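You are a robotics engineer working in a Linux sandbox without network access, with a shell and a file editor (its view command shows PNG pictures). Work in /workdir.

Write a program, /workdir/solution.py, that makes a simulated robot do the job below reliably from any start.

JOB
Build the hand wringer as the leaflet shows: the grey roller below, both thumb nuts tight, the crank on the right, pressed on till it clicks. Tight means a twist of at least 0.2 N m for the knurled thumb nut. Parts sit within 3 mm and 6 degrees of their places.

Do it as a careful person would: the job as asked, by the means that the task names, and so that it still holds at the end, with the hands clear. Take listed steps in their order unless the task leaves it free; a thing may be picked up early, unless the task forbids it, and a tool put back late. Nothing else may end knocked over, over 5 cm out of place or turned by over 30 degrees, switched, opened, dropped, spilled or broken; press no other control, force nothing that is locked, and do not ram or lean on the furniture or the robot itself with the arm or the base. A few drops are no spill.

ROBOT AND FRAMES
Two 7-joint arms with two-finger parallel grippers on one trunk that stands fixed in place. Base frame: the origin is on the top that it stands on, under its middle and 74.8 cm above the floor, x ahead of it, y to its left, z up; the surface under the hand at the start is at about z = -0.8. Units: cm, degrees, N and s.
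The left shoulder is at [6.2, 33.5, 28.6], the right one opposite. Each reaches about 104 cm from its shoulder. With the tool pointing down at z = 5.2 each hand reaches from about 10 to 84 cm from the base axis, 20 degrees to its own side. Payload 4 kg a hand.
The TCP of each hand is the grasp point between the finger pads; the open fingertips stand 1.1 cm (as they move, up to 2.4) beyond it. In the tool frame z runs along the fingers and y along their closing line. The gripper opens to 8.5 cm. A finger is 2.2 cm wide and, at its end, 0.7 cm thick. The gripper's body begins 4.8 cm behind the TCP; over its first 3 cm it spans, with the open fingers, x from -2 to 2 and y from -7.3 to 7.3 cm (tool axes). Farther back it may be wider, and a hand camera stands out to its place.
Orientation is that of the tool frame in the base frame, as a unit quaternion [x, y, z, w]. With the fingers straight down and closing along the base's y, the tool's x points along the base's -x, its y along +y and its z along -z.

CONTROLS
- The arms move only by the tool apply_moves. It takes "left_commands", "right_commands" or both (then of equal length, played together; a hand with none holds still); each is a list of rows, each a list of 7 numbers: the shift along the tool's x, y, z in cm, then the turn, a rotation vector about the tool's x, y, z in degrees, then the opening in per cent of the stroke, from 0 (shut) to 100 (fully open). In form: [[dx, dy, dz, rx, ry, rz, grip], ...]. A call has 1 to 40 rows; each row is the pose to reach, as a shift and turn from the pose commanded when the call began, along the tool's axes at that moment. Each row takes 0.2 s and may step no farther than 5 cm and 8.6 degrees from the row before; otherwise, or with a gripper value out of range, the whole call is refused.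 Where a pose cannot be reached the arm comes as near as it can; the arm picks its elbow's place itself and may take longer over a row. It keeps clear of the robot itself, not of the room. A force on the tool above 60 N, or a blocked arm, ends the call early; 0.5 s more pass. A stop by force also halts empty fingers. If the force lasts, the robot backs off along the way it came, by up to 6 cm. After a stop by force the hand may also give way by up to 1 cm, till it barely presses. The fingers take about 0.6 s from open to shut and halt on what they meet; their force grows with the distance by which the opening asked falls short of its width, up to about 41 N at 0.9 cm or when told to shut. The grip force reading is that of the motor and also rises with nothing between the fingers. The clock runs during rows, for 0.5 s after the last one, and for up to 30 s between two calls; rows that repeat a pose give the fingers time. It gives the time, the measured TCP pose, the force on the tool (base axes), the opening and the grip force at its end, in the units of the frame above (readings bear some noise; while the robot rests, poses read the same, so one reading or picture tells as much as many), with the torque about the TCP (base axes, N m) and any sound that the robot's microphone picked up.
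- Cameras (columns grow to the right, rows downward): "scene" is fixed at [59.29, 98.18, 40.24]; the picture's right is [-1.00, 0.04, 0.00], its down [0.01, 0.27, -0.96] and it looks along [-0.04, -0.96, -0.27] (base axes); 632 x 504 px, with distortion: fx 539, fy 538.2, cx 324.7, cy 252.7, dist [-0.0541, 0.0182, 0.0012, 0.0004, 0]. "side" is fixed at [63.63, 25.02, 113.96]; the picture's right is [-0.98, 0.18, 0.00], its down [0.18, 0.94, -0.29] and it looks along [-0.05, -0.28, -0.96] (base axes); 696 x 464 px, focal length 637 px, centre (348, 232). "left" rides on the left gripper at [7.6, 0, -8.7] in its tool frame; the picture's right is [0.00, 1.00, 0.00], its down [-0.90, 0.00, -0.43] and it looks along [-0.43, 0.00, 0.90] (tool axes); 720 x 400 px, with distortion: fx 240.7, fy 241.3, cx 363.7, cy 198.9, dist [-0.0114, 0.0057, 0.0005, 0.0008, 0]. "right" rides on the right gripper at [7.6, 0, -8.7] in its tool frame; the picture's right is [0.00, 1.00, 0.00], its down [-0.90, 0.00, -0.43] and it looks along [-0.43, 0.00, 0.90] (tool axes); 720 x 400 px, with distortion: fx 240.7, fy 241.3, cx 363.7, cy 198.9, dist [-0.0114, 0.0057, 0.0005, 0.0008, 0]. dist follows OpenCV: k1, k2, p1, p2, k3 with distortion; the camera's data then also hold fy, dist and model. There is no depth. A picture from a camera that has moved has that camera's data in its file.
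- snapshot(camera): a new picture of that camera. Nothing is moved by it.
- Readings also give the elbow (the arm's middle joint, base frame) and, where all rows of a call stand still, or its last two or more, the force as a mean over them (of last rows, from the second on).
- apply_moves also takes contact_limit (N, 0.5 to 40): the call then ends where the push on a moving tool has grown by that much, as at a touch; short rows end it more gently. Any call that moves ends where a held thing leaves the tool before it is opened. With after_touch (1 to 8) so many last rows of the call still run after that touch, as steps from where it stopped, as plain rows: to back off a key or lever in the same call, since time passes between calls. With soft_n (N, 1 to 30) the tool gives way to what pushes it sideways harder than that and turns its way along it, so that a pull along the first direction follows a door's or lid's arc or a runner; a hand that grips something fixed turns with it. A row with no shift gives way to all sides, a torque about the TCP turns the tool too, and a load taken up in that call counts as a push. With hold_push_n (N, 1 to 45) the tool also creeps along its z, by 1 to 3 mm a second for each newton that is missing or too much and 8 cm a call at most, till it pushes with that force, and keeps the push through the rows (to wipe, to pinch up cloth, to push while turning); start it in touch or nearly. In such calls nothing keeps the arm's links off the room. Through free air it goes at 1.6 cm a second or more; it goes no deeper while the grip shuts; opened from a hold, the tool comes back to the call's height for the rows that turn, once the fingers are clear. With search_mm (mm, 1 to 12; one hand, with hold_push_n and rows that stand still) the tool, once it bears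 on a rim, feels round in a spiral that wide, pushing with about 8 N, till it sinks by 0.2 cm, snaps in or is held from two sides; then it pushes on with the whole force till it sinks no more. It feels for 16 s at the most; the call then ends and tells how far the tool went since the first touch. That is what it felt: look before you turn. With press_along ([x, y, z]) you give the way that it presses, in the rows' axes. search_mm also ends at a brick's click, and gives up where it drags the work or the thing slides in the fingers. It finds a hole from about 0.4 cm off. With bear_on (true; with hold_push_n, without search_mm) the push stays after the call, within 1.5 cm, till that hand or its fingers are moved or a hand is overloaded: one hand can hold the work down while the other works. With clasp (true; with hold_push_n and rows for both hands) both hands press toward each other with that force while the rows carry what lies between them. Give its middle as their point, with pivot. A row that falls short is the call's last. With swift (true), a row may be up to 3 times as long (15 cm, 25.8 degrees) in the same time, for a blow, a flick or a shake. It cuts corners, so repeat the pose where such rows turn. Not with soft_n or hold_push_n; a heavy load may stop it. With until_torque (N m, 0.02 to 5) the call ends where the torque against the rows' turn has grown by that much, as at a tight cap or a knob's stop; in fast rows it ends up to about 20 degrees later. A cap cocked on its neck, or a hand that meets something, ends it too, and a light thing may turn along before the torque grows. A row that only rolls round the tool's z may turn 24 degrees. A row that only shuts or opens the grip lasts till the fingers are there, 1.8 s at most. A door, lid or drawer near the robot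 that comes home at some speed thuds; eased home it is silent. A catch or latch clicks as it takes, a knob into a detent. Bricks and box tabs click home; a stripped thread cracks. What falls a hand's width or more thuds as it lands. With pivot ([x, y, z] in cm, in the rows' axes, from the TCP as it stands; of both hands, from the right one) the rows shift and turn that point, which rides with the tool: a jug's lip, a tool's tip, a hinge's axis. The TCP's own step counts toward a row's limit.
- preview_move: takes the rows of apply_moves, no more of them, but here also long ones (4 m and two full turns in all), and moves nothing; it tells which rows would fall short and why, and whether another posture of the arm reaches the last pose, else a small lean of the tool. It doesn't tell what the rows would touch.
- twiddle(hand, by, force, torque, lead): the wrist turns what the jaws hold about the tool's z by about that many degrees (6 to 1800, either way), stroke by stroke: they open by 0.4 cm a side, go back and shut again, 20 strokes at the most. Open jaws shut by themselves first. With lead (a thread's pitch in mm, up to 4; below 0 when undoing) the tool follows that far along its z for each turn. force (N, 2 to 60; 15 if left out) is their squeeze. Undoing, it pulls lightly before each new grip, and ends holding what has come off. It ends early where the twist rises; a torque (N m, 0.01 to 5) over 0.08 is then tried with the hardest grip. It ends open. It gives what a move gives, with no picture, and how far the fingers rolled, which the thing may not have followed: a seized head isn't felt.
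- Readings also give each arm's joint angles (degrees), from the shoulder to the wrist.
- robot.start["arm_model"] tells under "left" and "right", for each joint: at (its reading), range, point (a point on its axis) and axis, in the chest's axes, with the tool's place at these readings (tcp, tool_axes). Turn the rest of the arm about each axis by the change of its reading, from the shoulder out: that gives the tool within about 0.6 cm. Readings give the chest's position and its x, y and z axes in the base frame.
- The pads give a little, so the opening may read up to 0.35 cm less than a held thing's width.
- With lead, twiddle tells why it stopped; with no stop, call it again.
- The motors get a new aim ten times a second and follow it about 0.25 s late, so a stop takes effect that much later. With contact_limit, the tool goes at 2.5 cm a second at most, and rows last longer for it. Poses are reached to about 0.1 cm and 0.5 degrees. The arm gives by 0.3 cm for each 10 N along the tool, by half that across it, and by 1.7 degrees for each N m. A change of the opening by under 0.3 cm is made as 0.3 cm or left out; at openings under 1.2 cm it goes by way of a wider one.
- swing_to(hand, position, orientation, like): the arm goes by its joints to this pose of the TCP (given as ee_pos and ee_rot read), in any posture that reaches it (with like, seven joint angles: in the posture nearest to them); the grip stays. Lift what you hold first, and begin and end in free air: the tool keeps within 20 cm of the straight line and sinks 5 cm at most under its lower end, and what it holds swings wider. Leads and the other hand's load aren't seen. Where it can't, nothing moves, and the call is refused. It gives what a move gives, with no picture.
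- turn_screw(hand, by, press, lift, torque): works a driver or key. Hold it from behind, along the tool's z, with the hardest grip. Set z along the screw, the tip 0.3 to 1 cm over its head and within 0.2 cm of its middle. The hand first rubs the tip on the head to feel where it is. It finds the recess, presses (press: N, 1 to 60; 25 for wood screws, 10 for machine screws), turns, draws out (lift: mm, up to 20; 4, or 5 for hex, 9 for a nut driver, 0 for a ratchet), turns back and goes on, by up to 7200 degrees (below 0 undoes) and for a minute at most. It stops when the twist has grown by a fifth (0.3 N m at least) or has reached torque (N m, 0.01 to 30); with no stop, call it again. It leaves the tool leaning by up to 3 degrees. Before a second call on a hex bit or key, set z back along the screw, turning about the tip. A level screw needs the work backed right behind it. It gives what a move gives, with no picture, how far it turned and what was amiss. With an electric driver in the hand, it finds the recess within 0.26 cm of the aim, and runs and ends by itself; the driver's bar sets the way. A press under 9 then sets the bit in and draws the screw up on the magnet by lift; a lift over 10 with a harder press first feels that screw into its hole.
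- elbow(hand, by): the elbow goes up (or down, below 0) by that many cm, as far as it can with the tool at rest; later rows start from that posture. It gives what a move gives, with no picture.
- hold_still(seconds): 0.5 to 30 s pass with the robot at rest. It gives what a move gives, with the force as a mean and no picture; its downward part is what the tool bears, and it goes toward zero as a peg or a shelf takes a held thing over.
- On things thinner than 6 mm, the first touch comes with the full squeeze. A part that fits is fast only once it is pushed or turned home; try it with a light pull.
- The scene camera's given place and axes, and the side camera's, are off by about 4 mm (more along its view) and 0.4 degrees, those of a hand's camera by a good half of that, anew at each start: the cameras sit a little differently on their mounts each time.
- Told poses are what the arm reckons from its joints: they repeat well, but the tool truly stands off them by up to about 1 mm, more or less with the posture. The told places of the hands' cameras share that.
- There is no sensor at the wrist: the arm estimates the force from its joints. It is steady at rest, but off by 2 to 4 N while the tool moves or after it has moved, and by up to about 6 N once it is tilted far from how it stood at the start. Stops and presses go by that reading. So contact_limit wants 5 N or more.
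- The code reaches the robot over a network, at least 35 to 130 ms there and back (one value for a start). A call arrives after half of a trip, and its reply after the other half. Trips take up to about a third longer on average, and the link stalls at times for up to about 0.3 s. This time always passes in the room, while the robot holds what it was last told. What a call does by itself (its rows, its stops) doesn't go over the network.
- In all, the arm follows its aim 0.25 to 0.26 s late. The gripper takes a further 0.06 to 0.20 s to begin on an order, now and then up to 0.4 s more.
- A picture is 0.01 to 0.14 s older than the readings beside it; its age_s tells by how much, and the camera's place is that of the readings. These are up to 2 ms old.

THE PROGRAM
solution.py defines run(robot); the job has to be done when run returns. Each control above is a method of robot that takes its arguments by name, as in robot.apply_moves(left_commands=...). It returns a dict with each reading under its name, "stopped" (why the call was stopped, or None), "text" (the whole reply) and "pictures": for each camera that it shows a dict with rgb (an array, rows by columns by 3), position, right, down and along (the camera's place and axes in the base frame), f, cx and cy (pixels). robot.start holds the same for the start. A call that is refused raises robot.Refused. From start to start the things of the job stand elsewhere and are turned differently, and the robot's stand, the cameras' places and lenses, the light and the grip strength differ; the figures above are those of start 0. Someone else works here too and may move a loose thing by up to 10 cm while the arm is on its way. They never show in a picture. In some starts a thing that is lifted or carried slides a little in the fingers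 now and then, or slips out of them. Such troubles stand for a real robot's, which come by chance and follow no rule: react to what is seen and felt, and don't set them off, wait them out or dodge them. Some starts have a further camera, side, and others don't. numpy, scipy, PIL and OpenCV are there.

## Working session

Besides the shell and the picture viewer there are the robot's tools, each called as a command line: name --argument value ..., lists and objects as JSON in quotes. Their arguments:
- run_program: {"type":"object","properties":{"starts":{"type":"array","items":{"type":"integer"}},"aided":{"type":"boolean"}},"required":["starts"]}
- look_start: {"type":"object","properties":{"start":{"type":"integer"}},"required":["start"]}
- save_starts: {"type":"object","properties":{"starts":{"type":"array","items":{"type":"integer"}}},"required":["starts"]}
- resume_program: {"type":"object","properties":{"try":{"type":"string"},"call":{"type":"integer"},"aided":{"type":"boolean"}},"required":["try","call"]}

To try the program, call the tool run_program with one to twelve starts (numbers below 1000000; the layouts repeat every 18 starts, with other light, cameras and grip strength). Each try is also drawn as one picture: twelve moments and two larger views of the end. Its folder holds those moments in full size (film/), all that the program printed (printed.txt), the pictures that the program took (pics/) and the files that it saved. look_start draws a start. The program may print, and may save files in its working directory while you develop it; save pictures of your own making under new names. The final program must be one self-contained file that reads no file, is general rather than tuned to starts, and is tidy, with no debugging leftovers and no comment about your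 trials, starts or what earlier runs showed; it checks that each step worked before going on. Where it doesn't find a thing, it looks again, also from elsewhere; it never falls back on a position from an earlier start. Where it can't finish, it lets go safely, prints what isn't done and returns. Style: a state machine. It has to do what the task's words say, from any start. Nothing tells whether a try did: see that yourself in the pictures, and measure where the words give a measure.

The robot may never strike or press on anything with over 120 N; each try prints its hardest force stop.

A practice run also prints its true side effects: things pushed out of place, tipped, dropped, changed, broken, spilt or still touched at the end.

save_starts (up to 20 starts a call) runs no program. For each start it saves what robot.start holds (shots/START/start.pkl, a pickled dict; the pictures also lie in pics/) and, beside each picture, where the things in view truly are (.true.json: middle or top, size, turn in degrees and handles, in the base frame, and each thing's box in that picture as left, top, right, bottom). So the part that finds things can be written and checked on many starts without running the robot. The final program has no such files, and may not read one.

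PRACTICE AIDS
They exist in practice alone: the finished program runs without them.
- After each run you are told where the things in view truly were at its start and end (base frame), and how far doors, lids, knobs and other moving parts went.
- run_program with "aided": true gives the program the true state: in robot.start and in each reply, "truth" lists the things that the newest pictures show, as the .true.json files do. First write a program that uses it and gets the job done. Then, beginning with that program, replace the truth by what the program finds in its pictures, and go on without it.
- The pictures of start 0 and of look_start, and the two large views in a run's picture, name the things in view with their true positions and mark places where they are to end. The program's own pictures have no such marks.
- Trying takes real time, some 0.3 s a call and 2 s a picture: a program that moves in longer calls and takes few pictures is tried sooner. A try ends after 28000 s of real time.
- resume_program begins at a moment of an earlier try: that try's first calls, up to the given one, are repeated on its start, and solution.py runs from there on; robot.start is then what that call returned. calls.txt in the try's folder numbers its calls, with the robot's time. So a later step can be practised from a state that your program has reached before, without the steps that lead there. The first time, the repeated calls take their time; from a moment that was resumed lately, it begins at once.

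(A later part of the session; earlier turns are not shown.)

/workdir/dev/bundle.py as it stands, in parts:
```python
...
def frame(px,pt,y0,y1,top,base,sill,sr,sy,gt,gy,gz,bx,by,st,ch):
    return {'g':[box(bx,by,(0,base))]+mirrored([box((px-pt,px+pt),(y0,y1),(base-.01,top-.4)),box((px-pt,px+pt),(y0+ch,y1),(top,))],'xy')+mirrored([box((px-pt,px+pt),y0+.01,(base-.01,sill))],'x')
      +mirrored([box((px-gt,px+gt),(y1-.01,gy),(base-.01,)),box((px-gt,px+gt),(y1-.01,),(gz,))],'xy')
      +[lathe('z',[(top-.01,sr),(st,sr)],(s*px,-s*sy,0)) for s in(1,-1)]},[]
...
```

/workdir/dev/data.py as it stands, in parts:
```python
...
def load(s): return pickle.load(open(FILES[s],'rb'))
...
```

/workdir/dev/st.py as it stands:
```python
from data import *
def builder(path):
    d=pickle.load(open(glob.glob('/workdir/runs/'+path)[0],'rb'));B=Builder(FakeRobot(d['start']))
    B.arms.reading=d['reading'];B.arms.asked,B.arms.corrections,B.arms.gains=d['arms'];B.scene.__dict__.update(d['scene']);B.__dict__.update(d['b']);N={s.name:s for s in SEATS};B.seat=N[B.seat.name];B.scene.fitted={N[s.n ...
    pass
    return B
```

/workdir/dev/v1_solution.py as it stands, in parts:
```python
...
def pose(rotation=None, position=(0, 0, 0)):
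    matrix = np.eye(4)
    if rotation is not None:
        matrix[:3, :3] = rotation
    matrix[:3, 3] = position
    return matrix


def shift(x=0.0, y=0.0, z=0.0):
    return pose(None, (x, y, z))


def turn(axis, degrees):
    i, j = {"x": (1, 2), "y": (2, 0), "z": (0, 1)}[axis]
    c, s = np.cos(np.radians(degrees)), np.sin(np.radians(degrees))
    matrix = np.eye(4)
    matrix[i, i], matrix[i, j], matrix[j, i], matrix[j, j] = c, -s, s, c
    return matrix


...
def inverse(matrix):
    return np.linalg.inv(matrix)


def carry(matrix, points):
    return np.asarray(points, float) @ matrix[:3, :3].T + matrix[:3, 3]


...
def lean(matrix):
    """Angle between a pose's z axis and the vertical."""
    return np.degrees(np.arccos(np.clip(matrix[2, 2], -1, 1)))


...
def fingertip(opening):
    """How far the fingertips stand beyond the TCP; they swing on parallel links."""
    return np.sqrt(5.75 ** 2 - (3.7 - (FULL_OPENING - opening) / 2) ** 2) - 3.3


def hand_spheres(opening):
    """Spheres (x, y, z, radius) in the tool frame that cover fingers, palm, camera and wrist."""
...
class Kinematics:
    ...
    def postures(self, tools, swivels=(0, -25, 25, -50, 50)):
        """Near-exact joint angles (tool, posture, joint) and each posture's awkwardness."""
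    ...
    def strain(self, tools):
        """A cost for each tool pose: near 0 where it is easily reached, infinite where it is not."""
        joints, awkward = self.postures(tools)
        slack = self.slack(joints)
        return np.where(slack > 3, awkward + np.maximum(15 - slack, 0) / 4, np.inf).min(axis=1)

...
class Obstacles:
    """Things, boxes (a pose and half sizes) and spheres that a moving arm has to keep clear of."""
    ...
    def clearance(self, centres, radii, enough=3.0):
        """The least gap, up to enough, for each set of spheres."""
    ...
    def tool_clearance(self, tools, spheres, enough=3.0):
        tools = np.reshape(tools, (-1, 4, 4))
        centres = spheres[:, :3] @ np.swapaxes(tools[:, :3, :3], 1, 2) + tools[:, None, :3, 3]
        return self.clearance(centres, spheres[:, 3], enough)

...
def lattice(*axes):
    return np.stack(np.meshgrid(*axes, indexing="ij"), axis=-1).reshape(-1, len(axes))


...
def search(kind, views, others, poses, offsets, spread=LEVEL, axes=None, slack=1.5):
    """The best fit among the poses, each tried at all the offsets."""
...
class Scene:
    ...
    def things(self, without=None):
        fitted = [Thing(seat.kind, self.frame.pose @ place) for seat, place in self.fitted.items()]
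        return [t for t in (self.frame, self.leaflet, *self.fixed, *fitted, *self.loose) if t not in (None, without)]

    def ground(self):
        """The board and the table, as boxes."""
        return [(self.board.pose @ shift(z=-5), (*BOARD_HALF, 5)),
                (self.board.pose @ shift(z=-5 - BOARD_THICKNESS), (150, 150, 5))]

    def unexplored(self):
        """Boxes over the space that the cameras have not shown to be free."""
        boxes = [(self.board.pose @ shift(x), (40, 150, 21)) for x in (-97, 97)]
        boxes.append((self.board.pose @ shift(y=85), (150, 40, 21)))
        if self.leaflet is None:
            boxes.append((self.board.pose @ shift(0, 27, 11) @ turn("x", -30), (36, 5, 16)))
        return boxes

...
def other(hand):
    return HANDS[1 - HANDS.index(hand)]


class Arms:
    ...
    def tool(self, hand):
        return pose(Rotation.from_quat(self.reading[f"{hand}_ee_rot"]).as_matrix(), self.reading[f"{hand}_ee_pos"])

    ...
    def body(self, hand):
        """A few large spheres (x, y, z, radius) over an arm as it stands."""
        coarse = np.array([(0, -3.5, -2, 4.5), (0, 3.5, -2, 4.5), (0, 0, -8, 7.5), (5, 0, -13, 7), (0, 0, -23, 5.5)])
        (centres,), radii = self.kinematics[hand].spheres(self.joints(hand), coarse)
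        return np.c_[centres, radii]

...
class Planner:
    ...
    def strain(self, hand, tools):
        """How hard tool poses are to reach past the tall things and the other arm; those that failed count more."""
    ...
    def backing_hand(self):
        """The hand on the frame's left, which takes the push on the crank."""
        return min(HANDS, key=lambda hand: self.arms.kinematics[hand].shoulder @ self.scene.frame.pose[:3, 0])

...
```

```bash
cd /workdir/dev && cat > t.py <<'E'
from st import *
for f in ['034_start6/st153_recover.pkl','034_start14/st145_recover.pkl','034_start7/st046_recover.pkl']:
    B=builder(f);S=B.scene;t=B.sought
    print(f,'frame',S.frame.pose[:3,3],np.degrees(np.arctan2(S.frame.pose[1,0],S.frame.pose[0,0])))
    L=inverse(S.frame.pose)@t.pose
    print(t.kind,t.score,carry(inverse(S.frame.pose),t.middle));print(L)
    for o in S.things():
        print('   ',o.kind,round(o.score,2),carry(inverse(S.frame.pose),o.middle).round(1),round(lean(o.pose)))
E
python3 t.py; cat ../src/25_parts.py
```

```text
034_start6/st153_recover.pkl frame [42.63 -1.94  0.06] 142.49485304675514
block 0.7349659800715718 [-11.22  -8.47   1.22]
[[-0.01  0.76 -0.65 -9.6 ]
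 [-0.01 -0.65 -0.76 -6.56]
 [-1.   -0.    0.02  1.17]
 [ 0.    0.    0.    1.  ]]
    frame 0.71 [0.  0.  7.9] 0
    leaflet 0.42 [ 0.7 26.  12.4] 0
    mast 0.0 [35.6 24.8 44.5] 0
    column 0.0 [50.3 -5.4 16. ] 0
    column 0.0 [10.1 47.  16. ] 0
    holder 0.79 [-18.   -3.5   1.1] 0
    holder 0.75 [19.  -3.5  1.1] 0
    liner 0.0 [-9.5 -0.   6.3] 0
    liner 0.0 [9.5 0.  6.3] 0
    grey roller 0.0 [ 0. -0.  4.] 0
    yellow roller 0.0 [ 1. -0.  8.] 0
    block 0.0 [-9.5 -0.  11.1] 0
    bar 0.74 [-33.   10.8   1.2] 0
    crank 0.78 [32.3  2.1  1.2] 86
    nut 0.76 [ -5.2 -21.5   0.3] 90
    nut 0.76 [  6.3 -17.3   0.9] 0
    spring 0.66 [21.3  2.5  1.1] 0
    spring 0.65 [17.5  6.6  1.1] 0
034_start14/st145_recover.pkl frame [53.42 15.12  0.86] 84.69939915222092
block 0.7587388496155356 [ -9.88 -13.47   1.04]
[[ -0.01   0.99  -0.11  -9.59]
 [  0.01  -0.11  -0.99 -10.99]
 [ -1.    -0.01  -0.01   1.05]
 [  0.     0.     0.     1.  ]]
    frame 0.82 [ 0.  -0.   7.9] 0
    leaflet 0.69 [-4.7 24.7 12.4] 1
    mast 0.0 [-20.1  52.5  43.7] 0
    column 0.0 [13.4 48.9 15.2] 0
    column 0.0 [-52.3  42.8  15.2] 0
    holder 0.79 [-18.   -3.4   1. ] 0
    holder 0.74 [19.1 -3.5  1. ] 0
    liner 0.0 [-9.5 -0.   6.3] 0
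    liner 0.0 [ 9.5 -0.   6.3] 0
    grey roller 0.0 [0. 0. 4.] 0
    yellow roller 0.0 [1. 0. 8.] 0
    block 0.0 [-9.5  0.  11.1] 0
    bar 0.76 [-34.4   4.9   1.1] 0
    crank 0.75 [33.6 -1.9  1.1] 86
    nut 0.9 [  0.2 -14.5   0.8] 0
    nut 0.75 [ -2.4 -21.3   0.1] 46
    spring 0.71 [26.1 10.3  1.1] 3
    spring 0.65 [30.3 14.4 -0.1] 90
034_start7/st046_recover.pkl frame [54.17 13.54  0.58] 178.98738415182245
liner 0.65 [18.4  16.08  1.02]
[[-0.01  0.01 -1.   22.5 ]
 [-1.    0.03  0.01 16.04]
 [ 0.03  1.    0.01  1.  ]
 [ 0.    0.    0.    1.  ]]
    frame 0.82 [ 0.  -0.   7.9] 0
    leaflet 0.52 [ 7.5 22.9 12.5] 1
    mast 0.0 [54.7 14.5 43.9] 0
    column 0.0 [ 48.5 -18.6  15.4] 0
    column 0.0 [47.4 47.4 15.4] 0
    holder 0.76 [-18.   -3.5   1. ] 0
    holder 0.76 [19.  -3.6  1.1] 0
    liner 0.0 [-9.5 -0.   6.3] 0
    yellow roller 0.8 [ 22.5 -13.6   2. ] 0
    grey roller 0.73 [-23.6 -13.5   2. ] 0
    bar 0.79 [-29.4  11.2   1.1] 0
    crank 0.82 [26.7  1.   1.1] 86
    nut 0.88 [-14.7 -19.7   0.8] 0
    nut 0.73 [  0.3 -13.2   0.9] 0
    block 0.73 [-35.7  -8.    2.5] 0
    block 0.72 [34.5  9.1  2.5] 0
    spring 0.69 [30.7 -7.9  1.2] 3
    spring 0.65 [15.8 10.7  1.1] 0

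# ---------------------------------------------------------------- the wringer

POST_X, STUD_Y, POST_TOP, STUD_TOP = 9.5, 1.95, 13.95, 15.6
BOARD_HALF, BOARD_THICKNESS = np.array([36.95, 15.95]), 0.9
FRAME_ON_BOARD = shift(0, 4, 0)
THREAD_PITCH, THREAD_RUN, TIGHT = 0.1, 0.6, 0.2
UP = np.array([0, 0, 1.0])


def roller_shape(paint, right_end):
    return Shape({paint: [lathe("x", [(-7.8, 1.8), (-7.6, 2), (7.6, 2), (7.8, 1.8)], sides=32)],
                  "steel": [lathe("x", [(-8.2, 0.9), (8.2, 0.9)], sides=16),
                            lathe("x", [(-10.72, 0.6), (right_end, 0.6)], sides=16)]}, spacing=0.4)


SHAPES = {
    "board": Shape({"board": [box(*BOARD_HALF, (-BOARD_THICKNESS, 0))]}, spacing=1.5),
    "leaflet": Shape({"white": [np.vstack([box(21.1, (-9.5, -9.3), (0,)), box(21.1, (5.5, 5.7), (26.4,))])]},
                     spacing=1.2),
    "frame": Shape({"green": [box(11, 6, (0.15, 0.93))]
                    + mirrored([box((8.8, 10.2), (1.26, 2.65), (0.9, POST_TOP))], "xy")
                    + mirrored([box((8.8, 10.2), 1.3, (0.9, 2.2))], "x")
                    + mirrored([box((9.14, 9.86), (2.6, 5.5), (0.9,)), box((9.14, 9.86), (2.6,), (9.4,))], "xy"),
                    "steel": [lathe("z", [(POST_TOP - 0.02, 0.28), (STUD_TOP, 0.28)], (s * POST_X, -s * STUD_Y, 0), 12)
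                              for s in (-1, 1)]}, spacing=0.35),
    "liner": Shape({"white": mirrored([box((0.75, 1.15), (0.63, 1.7), (0.35, 7.85)), box((0.86, 1.15), (0.63, 1.7), (0,)),
                                       box((0.75, 1.05), (0.7, 1.7), (8.2,))], "xy")
                    + mirrored([box(0.8, (0.63, 1.2), (0.35, 7.85)), box(0.8, (0.7, 1.2), (8.2,)),
                                box(0.9, (0.63, 1.08), (0,))], "y")
                    + [box(1.15, 0.65, (0, 1.2))]}, spacing=0.3),
    "block": Shape({"gold": [box(0.69, 0.58, (0, 1.9)), box(0.77, 1.2, (1.87, 3.08)),
                             lathe("z", [(3.0, 0.475), (4.85, 0.475), (5, 0.41)], sides=16)]
                    + mirrored([box((0.75, 1.15), 1.7, (2.12, 2.83)), box((0.86, 1.15), 1.7, (1.87,)),
                                box((0.75, 1.05), 1.7, (3.08,))], "x")}, spacing=0.18),
    "spring": Shape({"coil": [lathe("z", [(0, 0.76), (0.13, 0.89), (2.07, 0.89), (2.2, 0.76)], sides=32)]}, spacing=0.15,
                    holes=[(lathe("z", [(z, 0.62)]), way * UP) for z, way in ((0.14, -1), (2.06, 1))]),
    "nut": Shape({"gold": [lathe("z", [(0.6, 1.24), (1.68, 1.24)], sides=36), lathe("z", [(0, 0.71), (0.62, 0.71)])]},
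                 holes=[(lathe("z", [(1.68, 0.29)], sides=16), UP), (lathe("z", [(0, 0.38)], sides=16), -UP)],
                 spacing=0.16),
    "bar": Shape({"green": [box(8.42, 1.0, (0, 0.78)), box(5.2, 0.79, (0.76, 2.32))]
                  + mirrored([box((8.4, 10.6), 2.8, (0, 0.78))], "x")}, spacing=0.3,
                 holes=[(lathe("z", [(z, 0.35)], (s * POST_X, -s * STUD_Y, 0)), way * UP)
                        for s in (-1, 1) for z, way in ((0, -1), (0.78, 1))]),
    "grey roller": roller_shape("slate", 10.72),
    "yellow roller": roller_shape("gold", 12.75),
    "crank": Shape({"red": [lathe("x", [(0, 1.17), (2.18, 1.17)], sides=32),
                            np.vstack([box((0, 0.77), 0.75, (-0.5,)),
                                       lathe("x", [(0, 0.78), (0.77, 0.78)], (0, 0, -5.55), 12)])],
                    "wood": [lathe("x", [(0.75, 0.58), (4.2, 0.93), (5.7, 0.8)], (0, 0, -5.55), 16)]},
                   holes=[(lathe("x", [(0, 0.76)]), np.array([-1.0, 0, 0]))], spacing=0.2),
    "floor": Shape({"white": [box(90, (-90, -20), (-1.2, -1))]}, spacing=30),
    "column": Shape({"white": [lathe("z", [(0, 5.0), (33, 5.0)], sides=12), box(5.6, 5.6, (-1, 0.3))]}, spacing=5),
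    "mast": Shape({"white": [lathe("z", [(-1, 5.6), (8, 5.6)], sides=12), box((-9, 7.5), 4, (8, 12)),
                             box((-5, 2), 2, (12, 90))]}, spacing=5),
    "pad strip": Shape({"board": [box((1.09, 1.1), 0.26, (-3.78, -0.38))]}, spacing=0.1),
    "holder": Shape({"wood": mirrored([box(1.4, (0.78, 1.58), (0, 2.1))], "y")}),
}
SPIN_AXIS = {"spring": 2, "nut": 2, "grey roller": 0, "yellow roller": 0}

# Where each part belongs in the frame's axes, in the leaflet's order, and the height at which it starts to go in.
Seat = namedtuple("Seat", "name kind position entry")
SIDES = (("left", -1), ("right", 1))
SEATS = (
    *(Seat(f"{name} liner", "liner", (side * POST_X, 0, 2.2), POST_TOP) for name, side in SIDES),
    Seat("grey roller", "grey roller", (0, 0, 3.97), POST_TOP + 0.6),
    Seat("yellow roller", "yellow roller", (0, 0, 7.97), POST_TOP + 0.6),
    *(Seat(f"{name} pressure block", "block", (side * POST_X, 0, 8.6), POST_TOP - 1.0) for name, side in SIDES),
    *(Seat(f"{name} spring", "spring", (side * POST_X, 0, 11.68), 13.6) for name, side in SIDES),
    Seat("top bar", "bar", (0, 0, 14.1), STUD_TOP),
    *(Seat(f"{name} thumb nut", "nut", (side * POST_X, -side * STUD_Y, 14.8), STUD_TOP) for name, side in SIDES),
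    Seat("crank", "crank", (11.15, 0, 7.97), 12.8),
)


def seated_poses(seat):
    """A part's poses in its seat; the crank goes on with its arm pointing any way."""
    return [shift(*seat.position) @ turn("x", angle) for angle in range(0, 360 if seat.kind == "crank" else 1, 15)]


def way_out(seat):
    """The direction, in the frame's axes, from which a part goes to its seat."""
    return np.array([1.0, 0, 0]) if seat.kind == "crank" else UP


def hover_distance(seat):
    """How far from its seat a part is clear of the whole frame."""
    return 4.5 if seat.kind == "crank" else STUD_TOP + 2.2 - seat.position[2]


def entry_distance(seat):
    return seat.entry - seat.position @ way_out(seat)
```

View /workdir/runs/034_start6/film.png

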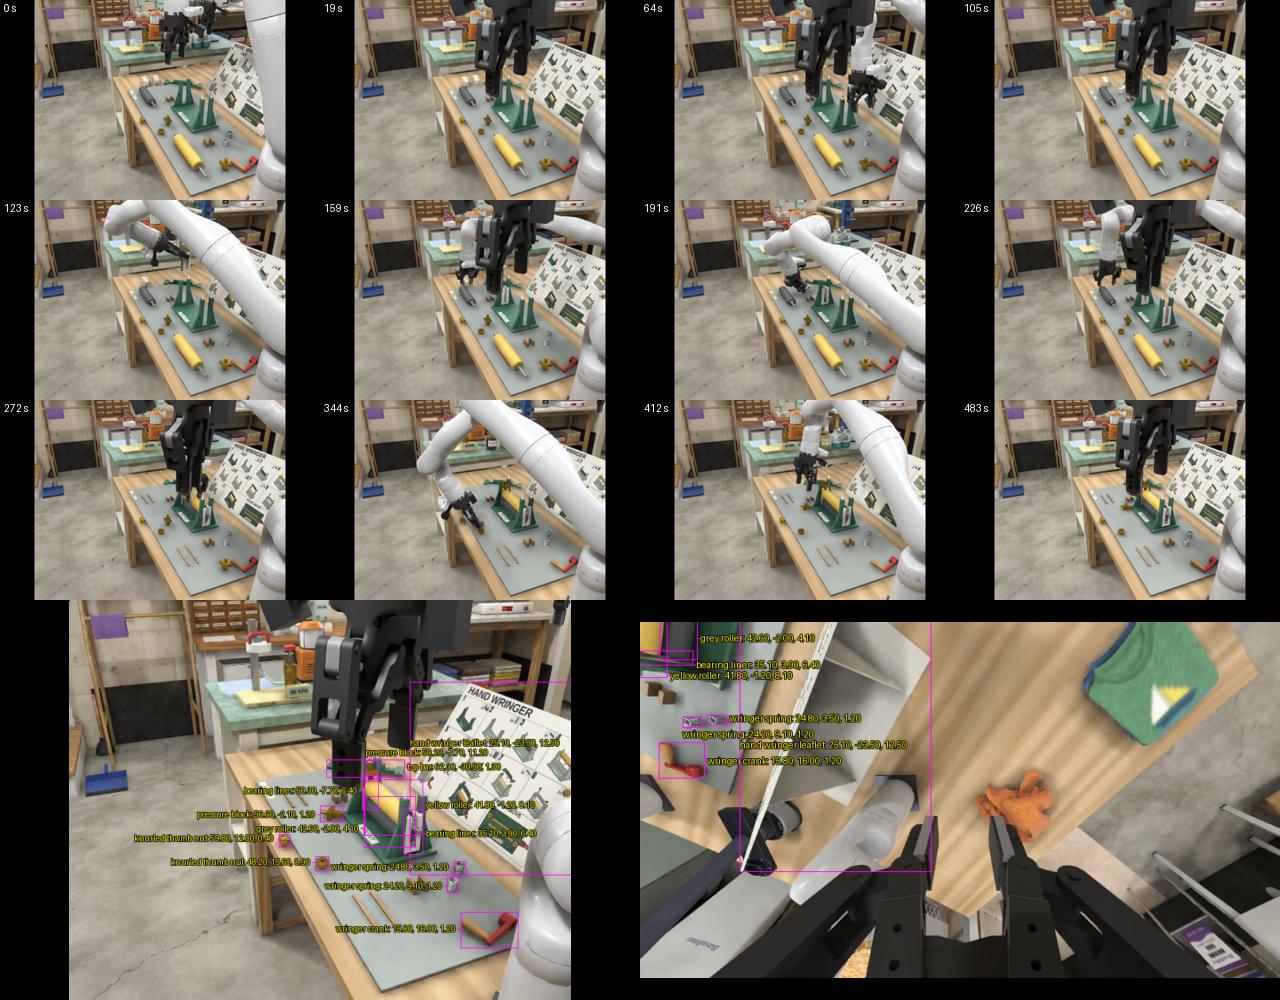

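```bash
cd /workdir/dev && cat > t.py <<'E'
from st import *
for f in ['034_start7/st424_recover.pkl','034_start12/st256_recover.pkl']:
    B=builder(f);S=B.scene;self=B.planner
    hand, frame = self.backing_hand(), self.scene.frame.pose
    print(f,hand,B.transfer.hand,frame[:3,3],np.degrees(np.arctan2(frame[1,0],frame[0,0])))
    print(inverse(frame)@B.arms.tool(B.transfer.hand))
    L=lattice(np.arange(-60, 61, 15), np.arange(-30, 71, 10), np.arange(0, 360, 90))
    tools = frame @ [shift(-10.9, 0, 7.9) @ turn("x", sway) @ turn("y", -tilt) @ DOWN @ shift(0.8, 0, -fingertip(0)) @ turn("z", roll) for sway, tilt, roll in L]
    for hand in HANDS:
        kinematics, spheres = self.arms.kinematics[hand], hand_spheres(0)
        around = Obstacles(self.scene.things(), self.scene.ground() + self.scene.unexplored())
        between = Obstacles(spheres=self.arms.body(other(hand))).clearance(*kinematics.spheres(kinematics.postures(tools, (0,))[0][:, 0], spheres), 6)
        k=kinematics.strain(tools);a=self.strain(hand, tools);b=self.strain(hand, shift(*(-4 * frame[:3, 0])) @ tools);c=around.tool_clearance(tools, spheres[spheres[:, 2] < -1.5])
        print(hand)
        for i in np.flatnonzero(np.isfinite(k)&(L[:,1]>=10)&(c>0))[:40]: print('  ',L[i],np.round([k[i],a[i],b[i],between[i],c[i]],1))
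E
python3 t.py; python3 - <<'E'
import json,glob
for s in [0,1,2,39]+list(range(4,18)):
    f=glob.glob(f'/workdir/shots/{s}/pics/*scene.true.json')
    t=json.load(open(f[0]));t=t['things'] if isinstance(t,dict) else t
    print(s,[(x['centre'],x['yaw']) for x in t if x['name']=='wringer frame'])
E
```

```text
034_start7/st424_recover.pkl right left [54.18 13.6   0.65] 178.801678509462
[[-0.96  0.   -0.27 18.08]
 [ 0.    1.    0.    0.12]
 [ 0.27  0.   -0.96  9.64]
 [ 0.    0.    0.    1.  ]]
left
   [-15  10   0] [2.1 2.1 inf 6.  0.1]
   [-15  10 180] [2.1 2.1 inf 6.  0.1]
   [ 0 10  0] [0.  0.1 inf 6.  0.3]
   [  0  10 180] [1.  1.1 inf 6.  0.3]
   [15 10  0] [0.  0.1 1.4 6.  0.1]
   [ 15  10 180] [2.  2.1 2.9 6.  0.1]
   [30 10  0] [0.  0.  0.3 6.  0.3]
   [ 30  10 180] [1.3 1.3 2.9 6.  0.3]
   [30 20  0] [1.9 1.9 inf 6.  0.9]
   [ 30  20 180] [4.7 4.7 inf 6.  0.9]
   [45 10  0] [0.  0.  0.  6.  0.3]
   [ 45  10 180] [0.  0.  1.1 6.  0.3]
   [45 20  0] [1.5 1.5 inf 6.  0.9]
   [45 20 90] [1.5 1.5 inf 6.  0.3]
   [ 45  20 180] [2.1 2.1 inf 6.  0.9]
   [ 45  20 270] [1.5 1.5 inf 6.  0.3]
   [60 10  0] [0.  0.  0.6 6.  0.6]
   [60 10 90] [0.  0.  0.6 6.  0.5]
   [ 60  10 180] [0.  0.  0.6 6.  0.6]
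   [ 60  10 270] [0.  0.  0.6 6.  0.5]
   [60 20  0] [2.2 2.2 inf 6.  1.3]
   [60 20 90] [2.2 2.2 inf 6.  1.1]
   [ 60  20 180] [2.2 2.2 inf 6.  1.3]
   [ 60  20 270] [2.2 2.2 inf 6.  1.1]
right
   [-45  10   0] [0.  1.1 inf 6.  0.3]
   [-45  10 180] [1.8 3.  inf 6.  0.3]
   [-30  10   0] [2.3 2.3 inf 6.  0.1]
   [-30  10 180] [2.3 2.3 inf 6.  0.1]
034_start12/st256_recover.pkl right left [49.18 19.    0.78] 179.53917449509126
[[ 1.    0.   -0.01 17.91]
 [ 0.   -0.97 -0.26  0.43]
 [-0.01  0.26 -0.97  9.61]
 [ 0.    0.    0.    1.  ]]
left
   [-45  10   0] [1.7 2.4 inf 6.  0.3]
   [-45  10 180] [1.7 2.4 inf 6.  0.3]
   [-30  10   0] [0.  0.2 1.7 6.  0.1]
   [-30  10 180] [0.  0.2 1.7 6.  0.1]
   [-15  10   0] [0.  0.4 0.1 6.  0.1]
   [-15  10 180] [0.  0.4 0.1 6.  0.1]
   [-15  20   0] [0.3 0.3 inf 6.  0.8]
   [-15  20 180] [0.3 0.3 inf 6.  0.8]
   [ 0 10  0] [0.  0.2 0.2 6.  0.3]
   [  0  10 180] [1.  1.2 1.2 6.  0.3]
   [ 0 20  0] [0.  0.1 2.6 6.  0.9]
   [  0  20 180] [1.  1.1 2.6 6.  0.9]
   [15 10  0] [0.  0.2 0.1 6.  0.1]
   [ 15  10 180] [1.8 2.  2.1 6.  0.1]
   [15 20  0] [0.  0.  1.  6.  0.8]
   [ 15  20 180] [2.  2.  3.  6.  0.8]
   [15 30  0] [2.7 2.7 inf 6.  1.5]
   [15 30 90] [2.7 2.7 inf 6.  0.3]
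   [ 15  30 180] [3.7 3.7 inf 6.  1.5]
   [ 15  30 270] [2.7 2.7 inf 6.  0.3]
   [30 10  0] [0.  0.1 0.1 6.  0.3]
   [ 30  10 180] [0.6 0.7 1.1 6.  0.3]
   [30 20  0] [0.  0.  0.4 6.  0.9]
   [ 30  20 180] [1.  1.  2.5 6.  0.9]
   [30 30  0] [2.2 2.2 inf 6.  1.5]
   [30 30 90] [2.2 2.2 inf 6.  0.3]
   [ 30  30 180] [5.3 5.3 inf 6.  1.5]
   [ 30  30 270] [2.2 2.2 inf 6.  0.3]
   [45 10  0] [0.  0.2 0.1 6.  0.3]
   [ 45  10 180] [0.  0.2 0.1 6.  0.3]
   [45 20  0] [0.  0.  0.6 6.  0.9]
   [45 20 90] [0.  0.  0.6 6.  0.3]
   [ 45  20 180] [0.  0.  0.9 6.  0.9]
   [ 45  20 270] [0.  0.  0.6 6.  0.3]
   [45 30  0] [2.8 2.8 inf 6.  1.5]
   [45 30 90] [2.8 2.8 inf 6.  1.1]
   [ 45  30 180] [2.8 2.8 inf 6.  1.5]
   [ 45  30 270] [2.8 2.8 inf 6.  1.1]
   [60 10  0] [0.  0.  0.  6.  0.6]
   [60 10 90] [0.  0.  0.  6.  0.5]
right
   [-45  10   0] [0.  0.4 1.3 6.  0.3]
   [-45  10 180] [1.7 2.2 3.2 6.  0.3]
   [-45  20   0] [2.7 4.2 inf 6.  0.9]
   [-45  20  90] [2.7 4.2 inf 6.  0.3]
   [-45  20 180] [2.7 4.2 inf 6.  0.9]
   [-45  20 270] [2.7 4.2 inf 6.  0.3]
   [-30  10   0] [0.4 0.6 inf 6.  0.1]
   [-30  10 180] [0.4 0.6 inf 6.  0.1]
0 [([44.5, -6.1, 7.9], 134.0)]
1 [([46.9, 9.2, 8.4], 169.0)]
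2 [([47.8, -1.5, 8.5], 43.0)]
39 [([52.9, 12.7, 8.0], 97.0)]
4 [([44.6, 0.1, 8.6], 142.0)]
5 [([44.9, -6.7, 8.7], 145.0)]
6 [([42.6, -1.9, 7.9], 142.0)]
7 [([54.2, 13.6, 8.4], 179.0)]
8 [([52.2, 10.1, 8.6], 78.0)]
9 [([48.7, 14.5, 7.9], 172.0)]
10 [([44.0, 1.1, 8.6], 142.0)]
11 [([54.4, 12.2, 8.0], 88.0)]
12 [([49.1, 19.0, 8.6], 179.0)]
13 [([43.6, -7.0, 7.8], 148.0)]
14 [([53.4, 15.1, 8.6], 85.0)]
15 [([44.8, 7.7, 8.2], 147.0)]
16 [([43.1, -1.5, 8.3], 144.0)]
17 [([55.3, 11.1, 8.4], 83.0)]
```

```bash
cd /workdir && grep -n -A40 "== crank" runs/034_start5/log.txt | cut -c1-200 | tail -42; ls runs/034_start5/ov | tail -5; cat dev/ov.py
```

```text
296:== crank: left cost 4.1 fitting True lean 13>15 w2.36
297-  [219] approach t=662 cpu=45 
298-    search crank 0.81 err[ 0.06 -0.05  0.02] tilt85/88 yaw-0.1
299-  [221] grip t=672 cpu=48 
300-      #222 apply_moves left {'contact_limit': 8.0} F[0.6, 1.4, 0.8] M[-0.17, 0.11, 0.23] o4.37 p[16.42, 4.66, 3.94] 
301-  [223] lift t=677 cpu=48 
302-  [224] carry_over t=679 cpu=48 
303-    search crank 0.68 err[ 0.05 -0.11  0.04] tilt90/92 yaw-0.7
304-    search crank 0.70 err[ 0.05 -0.11  0.02] tilt91/92 yaw-0.7
305-    fit frame 0.78 d[-0.02 -0.04  0.11][-0.1  0.   0. ] err[ 0.03 -0.1   0.18] tilt0/0 yaw0.3
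306-  [226] back_up t=681 cpu=48 [4.42 0.14 1.56]
307-      #228 apply_moves right {'contact_limit': 8.0} F[1.7, 0.6, -3.8] M[0.33, 0.25, 0.11] o0.0 p[55.59, -14.59, 10.25] 
308-  [228] align t=687 cpu=48 [4.44 0.14 1.56]
309-      #229 apply_moves left {'contact_limit': 8.0} F[-0.1, 3.1, -0.9] M[-0.56, 0.05, -0.04] o2.39 p[31.96, 2.36, 10.6] 
310-    search crank 0.71 err[ 0.   -0.08  0.1 ] tilt90/90 yaw-0.7
311-    search crank 0.70 err[ 0.01 -0.08  0.11] tilt90/90 yaw-0.6
312-  [230] insert t=689 cpu=48 [2.16 0.15 0.48]
313-      #231 apply_moves left {'contact_limit': 8.0} F[-5.9, 6.4, -0.5] M[-0.38, 0.51, -0.18] o2.39 p[33.68, 0.99, 10.64] 
314-  [231] press t=694 cpu=48 [-0.04  0.06  0.49]
315-      #232 apply_moves left {} F[-5.1, 6.7, -0.7] M[-0.36, 0.5, -0.15] o2.39 p[33.69, 0.95, 10.62] 
316-      #233 apply_moves left {} F[-8.1, 8.3, 2.4] M[-0.24, 0.66, 0.0] o2.39 p[33.7, 0.94, 10.59] 
317-      #234 apply_moves left {} F[-13.9, 11.3, 4.1] M[-0.18, 0.66, -0.01] o2.39 p[33.75, 0.95, 10.58] 
318-      #235 apply_moves left {} F[-16.5, 12.0, 1.7] M[-0.07, 0.46, 0.03] o2.39 p[33.94, 0.83, 10.53] 
319-      #236 apply_moves left {} F[-19.2, 14.8, 1.3] M[-0.15, 0.65, -0.06] o2.39 p[33.99, 0.82, 10.52] 
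320-      #237 apply_moves left {} F[-24.0, 19.2, 6.1] M[-0.22, 0.64, -0.19] o2.39 p[34.09, 0.72, 10.53] heard: snap
321-      #238 apply_moves left {} F[-4.7, 6.8, -2.1] M[-0.18, 0.67, -0.34] o2.39 p[33.95, 0.78, 10.52] 
322-      #239 apply_moves left {} F[-1.5, 5.3, -3.7] M[-0.21, 0.63, -0.35] o2.39 p[33.92, 0.78, 10.53] 
323-  [240] turn_down t=706 cpu=49 [-0.47  0.17  0.5 ]
324-    search crank 0.21 err[0.37 0.76 2.08] tilt136/90 yaw0.3
325-    search crank 0.05 err[1.44 1.94 2.72] tilt179/90 yaw0.6
326-  [241] release t=706 cpu=49 [-0.47  0.17  0.5 ]
327-    search crank 0.72 err[-0.03 -0.06  0.12] tilt88/90 yaw0.9
328-    search crank 0.76 err[-0.02 -0.08 -0.  ] tilt92/90 yaw0.2
329-  [244] choose t=709 cpu=49 
330-  [244] finish t=709 cpu=49 
331-The wringer is built.
221.pkl
226.pkl
230.pkl
241.pkl
244.pkl
"""ov.py RUN_start n n n ... [-s scale] [-c radius] : overlay of logged fits"""
from data import *
import sys
def loadov(run,n):
    v,g,ts,things,truth=pickle.load(open(glob.glob(f'/workdir/runs/{run}')[0]+f'/ov/{n:03d}.pkl','rb'))
    v.raw=cv2.imdecode(v.raw,1);v.clear=cv2.imdecode(v.clear,0);v.balance(g);return v,ts,[Thing(*t) for t in things],truth
if __name__=='__main__':
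    import argparse
    p=argparse.ArgumentParser();p.add_argument('run');p.add_argument('n',type=int,nargs='+');p.add_argument('-s',type=float,default=2);p.add_argument('-c',type=int,default=110);p.add_argument('-k',type=int,default=3);p.add_argument('-r',action='store_true');a=p.parse_args()
    ims=[]
    for n in a.n:
        v,ts,things,_=loadov(a.run,n);b={}
        for k,P,sc,nm in ts:
            if k not in b or sc>b[k][0]+.03: b[k]=(sc,Thing(k,P))
        T=[x[1] for x in b.values()];im=draw(v,[] if a.r else T,a.s,(T[0].middle,a.c) if a.c else None,T+[t for t in things if t.kind not in b or t.kind!='frame']).copy()
        cv2.putText(im,str(n),(3,16),0,.55,(0,255,255),2);ims.append(im)
    grid_img(ims,min(a.k,len(ims)))
```

```bash
cd /workdir/dev && python3 ov.py 034_start5 241 244 -k 2 -s 1 -c 0; cat ../src/35_fit.py | sed -n 1,150p
```

```text
# ---------------------------------------------------------------- fitting shapes to pictures

class Thing:
    """Something in the room, the pose that it is believed to have, and how well pictures have borne that out."""

    def __init__(self, kind, place):
        self.kind, self.shape, self.pose, self.score = kind, SHAPES[kind], place, 0.0

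    @property
    def middle(self):
        return carry(self.pose, self.shape.middle)

    def hides(self, view, points, behind=0.0):
        """Whether the thing covers the points, or those that lie so much farther along the same rays."""
        eye, local = (carry(inverse(self.pose), p) for p in (view.pose[:3, 3], points))
        return self.shape.hides(eye, local + behind * unit(local - eye))

    def overlaps(self, other):
        return (other.shape.distances(carry(inverse(other.pose) @ self.pose, self.shape.inner)) < 0.1).mean() > 0.15


def best(*things):
    return max(things, key=lambda thing: thing.score)


def in_sight(view, points, others):
    shown = view.shows(view.project(points))
    for thing in others:
        if shown.any():
            shown[shown] = ~thing.hides(view, points[shown])
    return shown


class Outline:
    """The edges of a thing as one picture should show them; their normals point out of the thing."""

    def __init__(self, thing, view, others=(), most=1500):
        shape, others = thing.shape, [other for other in others if other is not thing]
        eye = carry(inverse(thing.pose), view.pose[:3, 3])
        seen, rim, thinning = shape.edges_seen(eye, most)
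        shown = in_sight(view, carry(thing.pose, np.vstack([shape.points[seen], shape.inner])), others)
        self.inner = carry(thing.pose, shape.inner[shown[len(seen):]])
        self.share = shown[:len(seen)].mean() if len(seen) else 0.0
        seen, rim = seen[shown[:len(seen)]], rim[shown[:len(seen)]]
        local, tangents = shape.points[seen], shape.tangents[seen]
        outward = unit(np.cross(tangents, local - eye))
        outward *= np.where((outward * (shape.normal_a + shape.normal_b)[seen]).sum(1) < 0, -1, 1)[:, None]
        beside = local + outward * (3.2 / view.focal[0] * carry(inverse(view.pose) @ thing.pose, local)[:, 2:])
        rim[rim] = np.isinf(shape.entry(eye, beside[rim])[0])
        self.view, self.paint, self.rim, self.outer = view, shape.paints[0], rim, carry(thing.pose, beside[rim])
        self.points = carry(thing.pose, local)
        self.pixels, self.slopes = view.project(self.points), view.slopes(self.points)
        along, out = ((self.slopes @ (v @ thing.pose[:3, :3].T)[..., None])[..., 0] for v in (tangents, outward))
        self.normals = unit(along)[:, ::-1] * [1, -1]
        self.normals *= np.where((self.normals * out).sum(1) < 0, -1, 1)[:, None]
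        self.lengths = np.linalg.norm(along, axis=1) * shape.lengths[seen] * thinning
        self.bins = np.int32(np.arctan2(*self.normals.T[::-1]) / np.pi * View.BINS + View.BINS + 0.5) % View.BINS

    def matches(self, reach):
        """For each edge sample, how many pixels outward the likeliest edge lies, and how distinct it is."""
        steps = np.arange(-reach - 1.5, reach + 1.51, 0.5)
        places = self.pixels[:, None] + steps[:, None] * self.normals[:, None]
        aside = (self.normals[:, ::-1] * [1, -1])[:, None]
        profiles = sample(self.view.image, np.array([places - aside, places, places + aside]))
        across = np.linalg.norm((profiles[:, :, 2:] - profiles[:, :, :-2]).mean(axis=0), axis=-1)
        along = np.linalg.norm(profiles[2] - profiles[0], axis=-1)[:, 2:-2] / 2
        before, at, after = across[:, :-2], across[:, 1:-1], across[:, 2:]
        distinct = at ** 2 / (at ** 2 + 2 * along ** 2 + 30) * ((at >= before) & (at > after))
        best = (distinct * at ** 0.25 * np.exp(-1.4 * (steps[2:-2] / reach) ** 2)).argmax(axis=1)
        before, at, after, distinct = (a[np.arange(len(best)), best] for a in (before, at, after, distinct))
        return steps[2:-2][best] + np.clip((after - before) / (2 * at - before - after + 1e-6), -1, 1) / 4, distinct

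    def equations(self, reach):
        """Each sample's miss in pixels and its weight in a least-squares fit."""
        misses, distinct = self.matches(reach)
        weights = distinct * np.minimum(self.lengths / 4, 1.5) * np.where(self.rim, 1, 0.6)
        return misses, weights / (1 + (misses / (0.4 * reach)) ** 2) * (1.5 / reach)

    def rates(self, axes):
        """How the samples' pixels move outward with shifts along and turns about the given axes."""
        pulls = (self.normals[:, None] @ self.slopes)[:, 0] @ axes[:3, :3]
        return np.c_[pulls, np.cross(carry(inverse(axes), self.points), pulls)]

    def colour(self, offsets):
        """How well the thing's colour fills the outline and ends there, for each offset of the thing."""
        chart = self.view.paint(self.paint)
        inside, outside = (self.view.look_up(chart, self._shifted(points, offsets)).mean(axis=1) if len(points) else 0.3
                           for points in (self.inner, self.outer))
        return inside - outside

    def scan(self, offsets, slack):
        """A rough agreement with the picture for each offset of the thing."""
        edges = self.view.look_up(self.view.edges(slack), self._shifted(self.points, offsets), self.bins)
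        return np.float32(edges) @ self._importance() + 0.3 * self.colour(offsets)

    def agreement(self):
        """From about 0 where the picture shows nothing of the kind to 1 where every edge is in its place."""
        misses, distinct = self.matches(2.0)
        edges = (np.sqrt(distinct) * np.exp(-0.5 * (misses / 0.8) ** 2)) @ self._importance()
        return 0.7 * edges + 0.3 * np.mean(self.colour(np.zeros((1, 3))))

    def _importance(self):
        """The edges within the outline count nearly as much as the outline, however few they are."""
        totals = np.where(self.rim, self.lengths @ self.rim, self.lengths @ ~self.rim)
        weights = self.lengths / (totals + 0.1 * self.lengths.sum())
        return weights / weights.sum()

    def _shifted(self, points, offsets):
        moves = np.float32(offsets) @ np.float32(self.view.slopes(points)).reshape(-1, 3).T
        return moves.reshape(len(offsets), -1, 2) + np.float32(self.view.project(points))


def outlines(thing, views, others=(), most=1500):
    drawn = (Outline(thing, view, others, most) for view in views)
    return [outline for outline in drawn if len(outline.points) > 5]


def agreement(thing, views, others=()):
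    """How well the pictures bear out a thing's pose; it counts for less where none of them shows much of it."""
    drawn = outlines(thing, views, others)
    if not drawn:
        return 0.0
    mean = np.average([o.agreement() for o in drawn], weights=[o.lengths.sum() ** 2 for o in drawn])
    return mean * min(1.0, 0.4 + 2 * max(o.share for o in drawn))


def stiffness(spread):
    """Weights that hold a fit near its first guess, from spreads in cm and in degrees."""
    return 1 / np.r_[spread[:3], np.radians(spread[3:])] ** 2


def fit(kind, guess, views, others, spread, axes=None, reaches=(4, 3, 3, 2, 2, 1.5)):
    """A thing moved from a guessed pose onto the pictures' edges, by about the spread along and about the axes."""
    thing = Thing(kind, guess)
    axes = shift(*thing.middle) if axes is None else axes
    first, hold, step = inverse(axes) @ thing.pose, np.diag(stiffness(spread)), np.zeros(6)
    if kind in SPIN_AXIS:
        spin = first[:3, SPIN_AXIS[kind]]
        hold[3:, 3:] += 1e8 * np.outer(spin, spin)
    for reach in reaches:
        normal, pull = hold.copy(), -hold @ step
        for outline in outlines(thing, views, others):
            (misses, weights), rates = outline.equations(reach), outline.rates(axes)
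            normal += rates.T @ (weights[:, None] * rates)
            pull += rates.T @ (weights * misses)
        step += np.linalg.solve(normal, pull)
        thing.pose = axes @ nudge(step) @ first
    thing.score = agreement(thing, views, others)
    return thing
```

View /workdir/v/a.png

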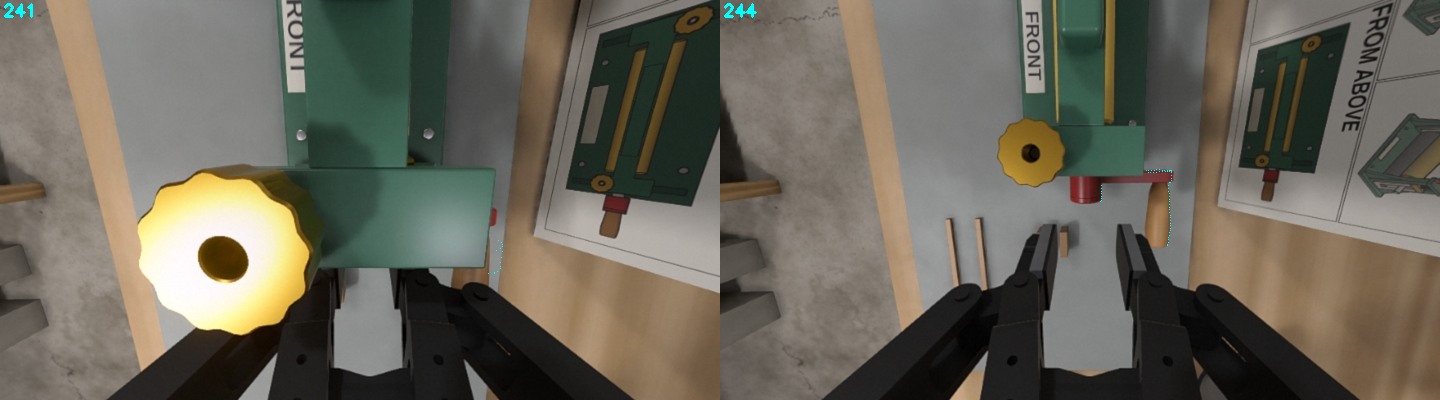

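```bash
cd /workdir && python3 - <<'E'
import glob,re
n=0
for f in sorted(glob.glob('runs/*/log.txt')):
    L=open(f).read().split('\n');part='';st='';lifts=0;ev=[]
    for l in L:
        if l.startswith('== '): part=l[3:].split(':')[0]
        m=re.match(r'  \[(\d+)\] (\w+) t=(\d+)',l)
        if m:
            st=m[2]
            if st=='lift': lifts+=1
            if st=='replan': ev.append(f'slid {part}')
        if 'left the tool' in l and '#' in l: ev.append(f'OUT {part} {st} '+re.search(r'row \d+',l)[0]+' '+re.search(r'p\[.*?\]',l)[0])
    if lifts>3: print(f[5:-8],lifts,ev[:6])
E
```

```text
012_start8 6 []
013_start8 4 []
031_start0 9 ['slid right pressure block', 'slid right spring', 'slid right spring', 'slid right spring', 'slid right spring', 'slid right spring']
031_start1 16 ['slid right liner', 'slid yellow roller', 'slid left spring', 'slid left spring', 'OUT top bar carry_over row 6 p[57.64, 3.12, 22.61]', 'slid top bar']
031_start2 12 []
031_start4 15 ['slid right liner', 'slid right spring', 'slid left thumb nut']
032_start2 12 []
034_start12 16 ['slid right pressure block', 'OUT crank carry_over row 26 p[29.41, 23.14, 14.13]', 'slid crank', 'slid crank', 'slid crank', 'slid crank']
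034_start14 8 ['OUT right liner carry_over row 5 p[50.69, -12.39, 7.25]', 'OUT left pressure block carry_over row 11 p[59.2, 5.04, 19.4]']
034_start5 12 []
034_start6 9 ['slid right liner', 'OUT left pressure block lift row 4 p[48.95, 9.19, 10.71]', 'OUT right pressure block carry_over row 12 p[58.74, 4.23, 6.98]']
034_start7 16 ['slid crank', 'slid crank', 'slid crank', 'slid crank', 'slid crank', 'slid crank']
```

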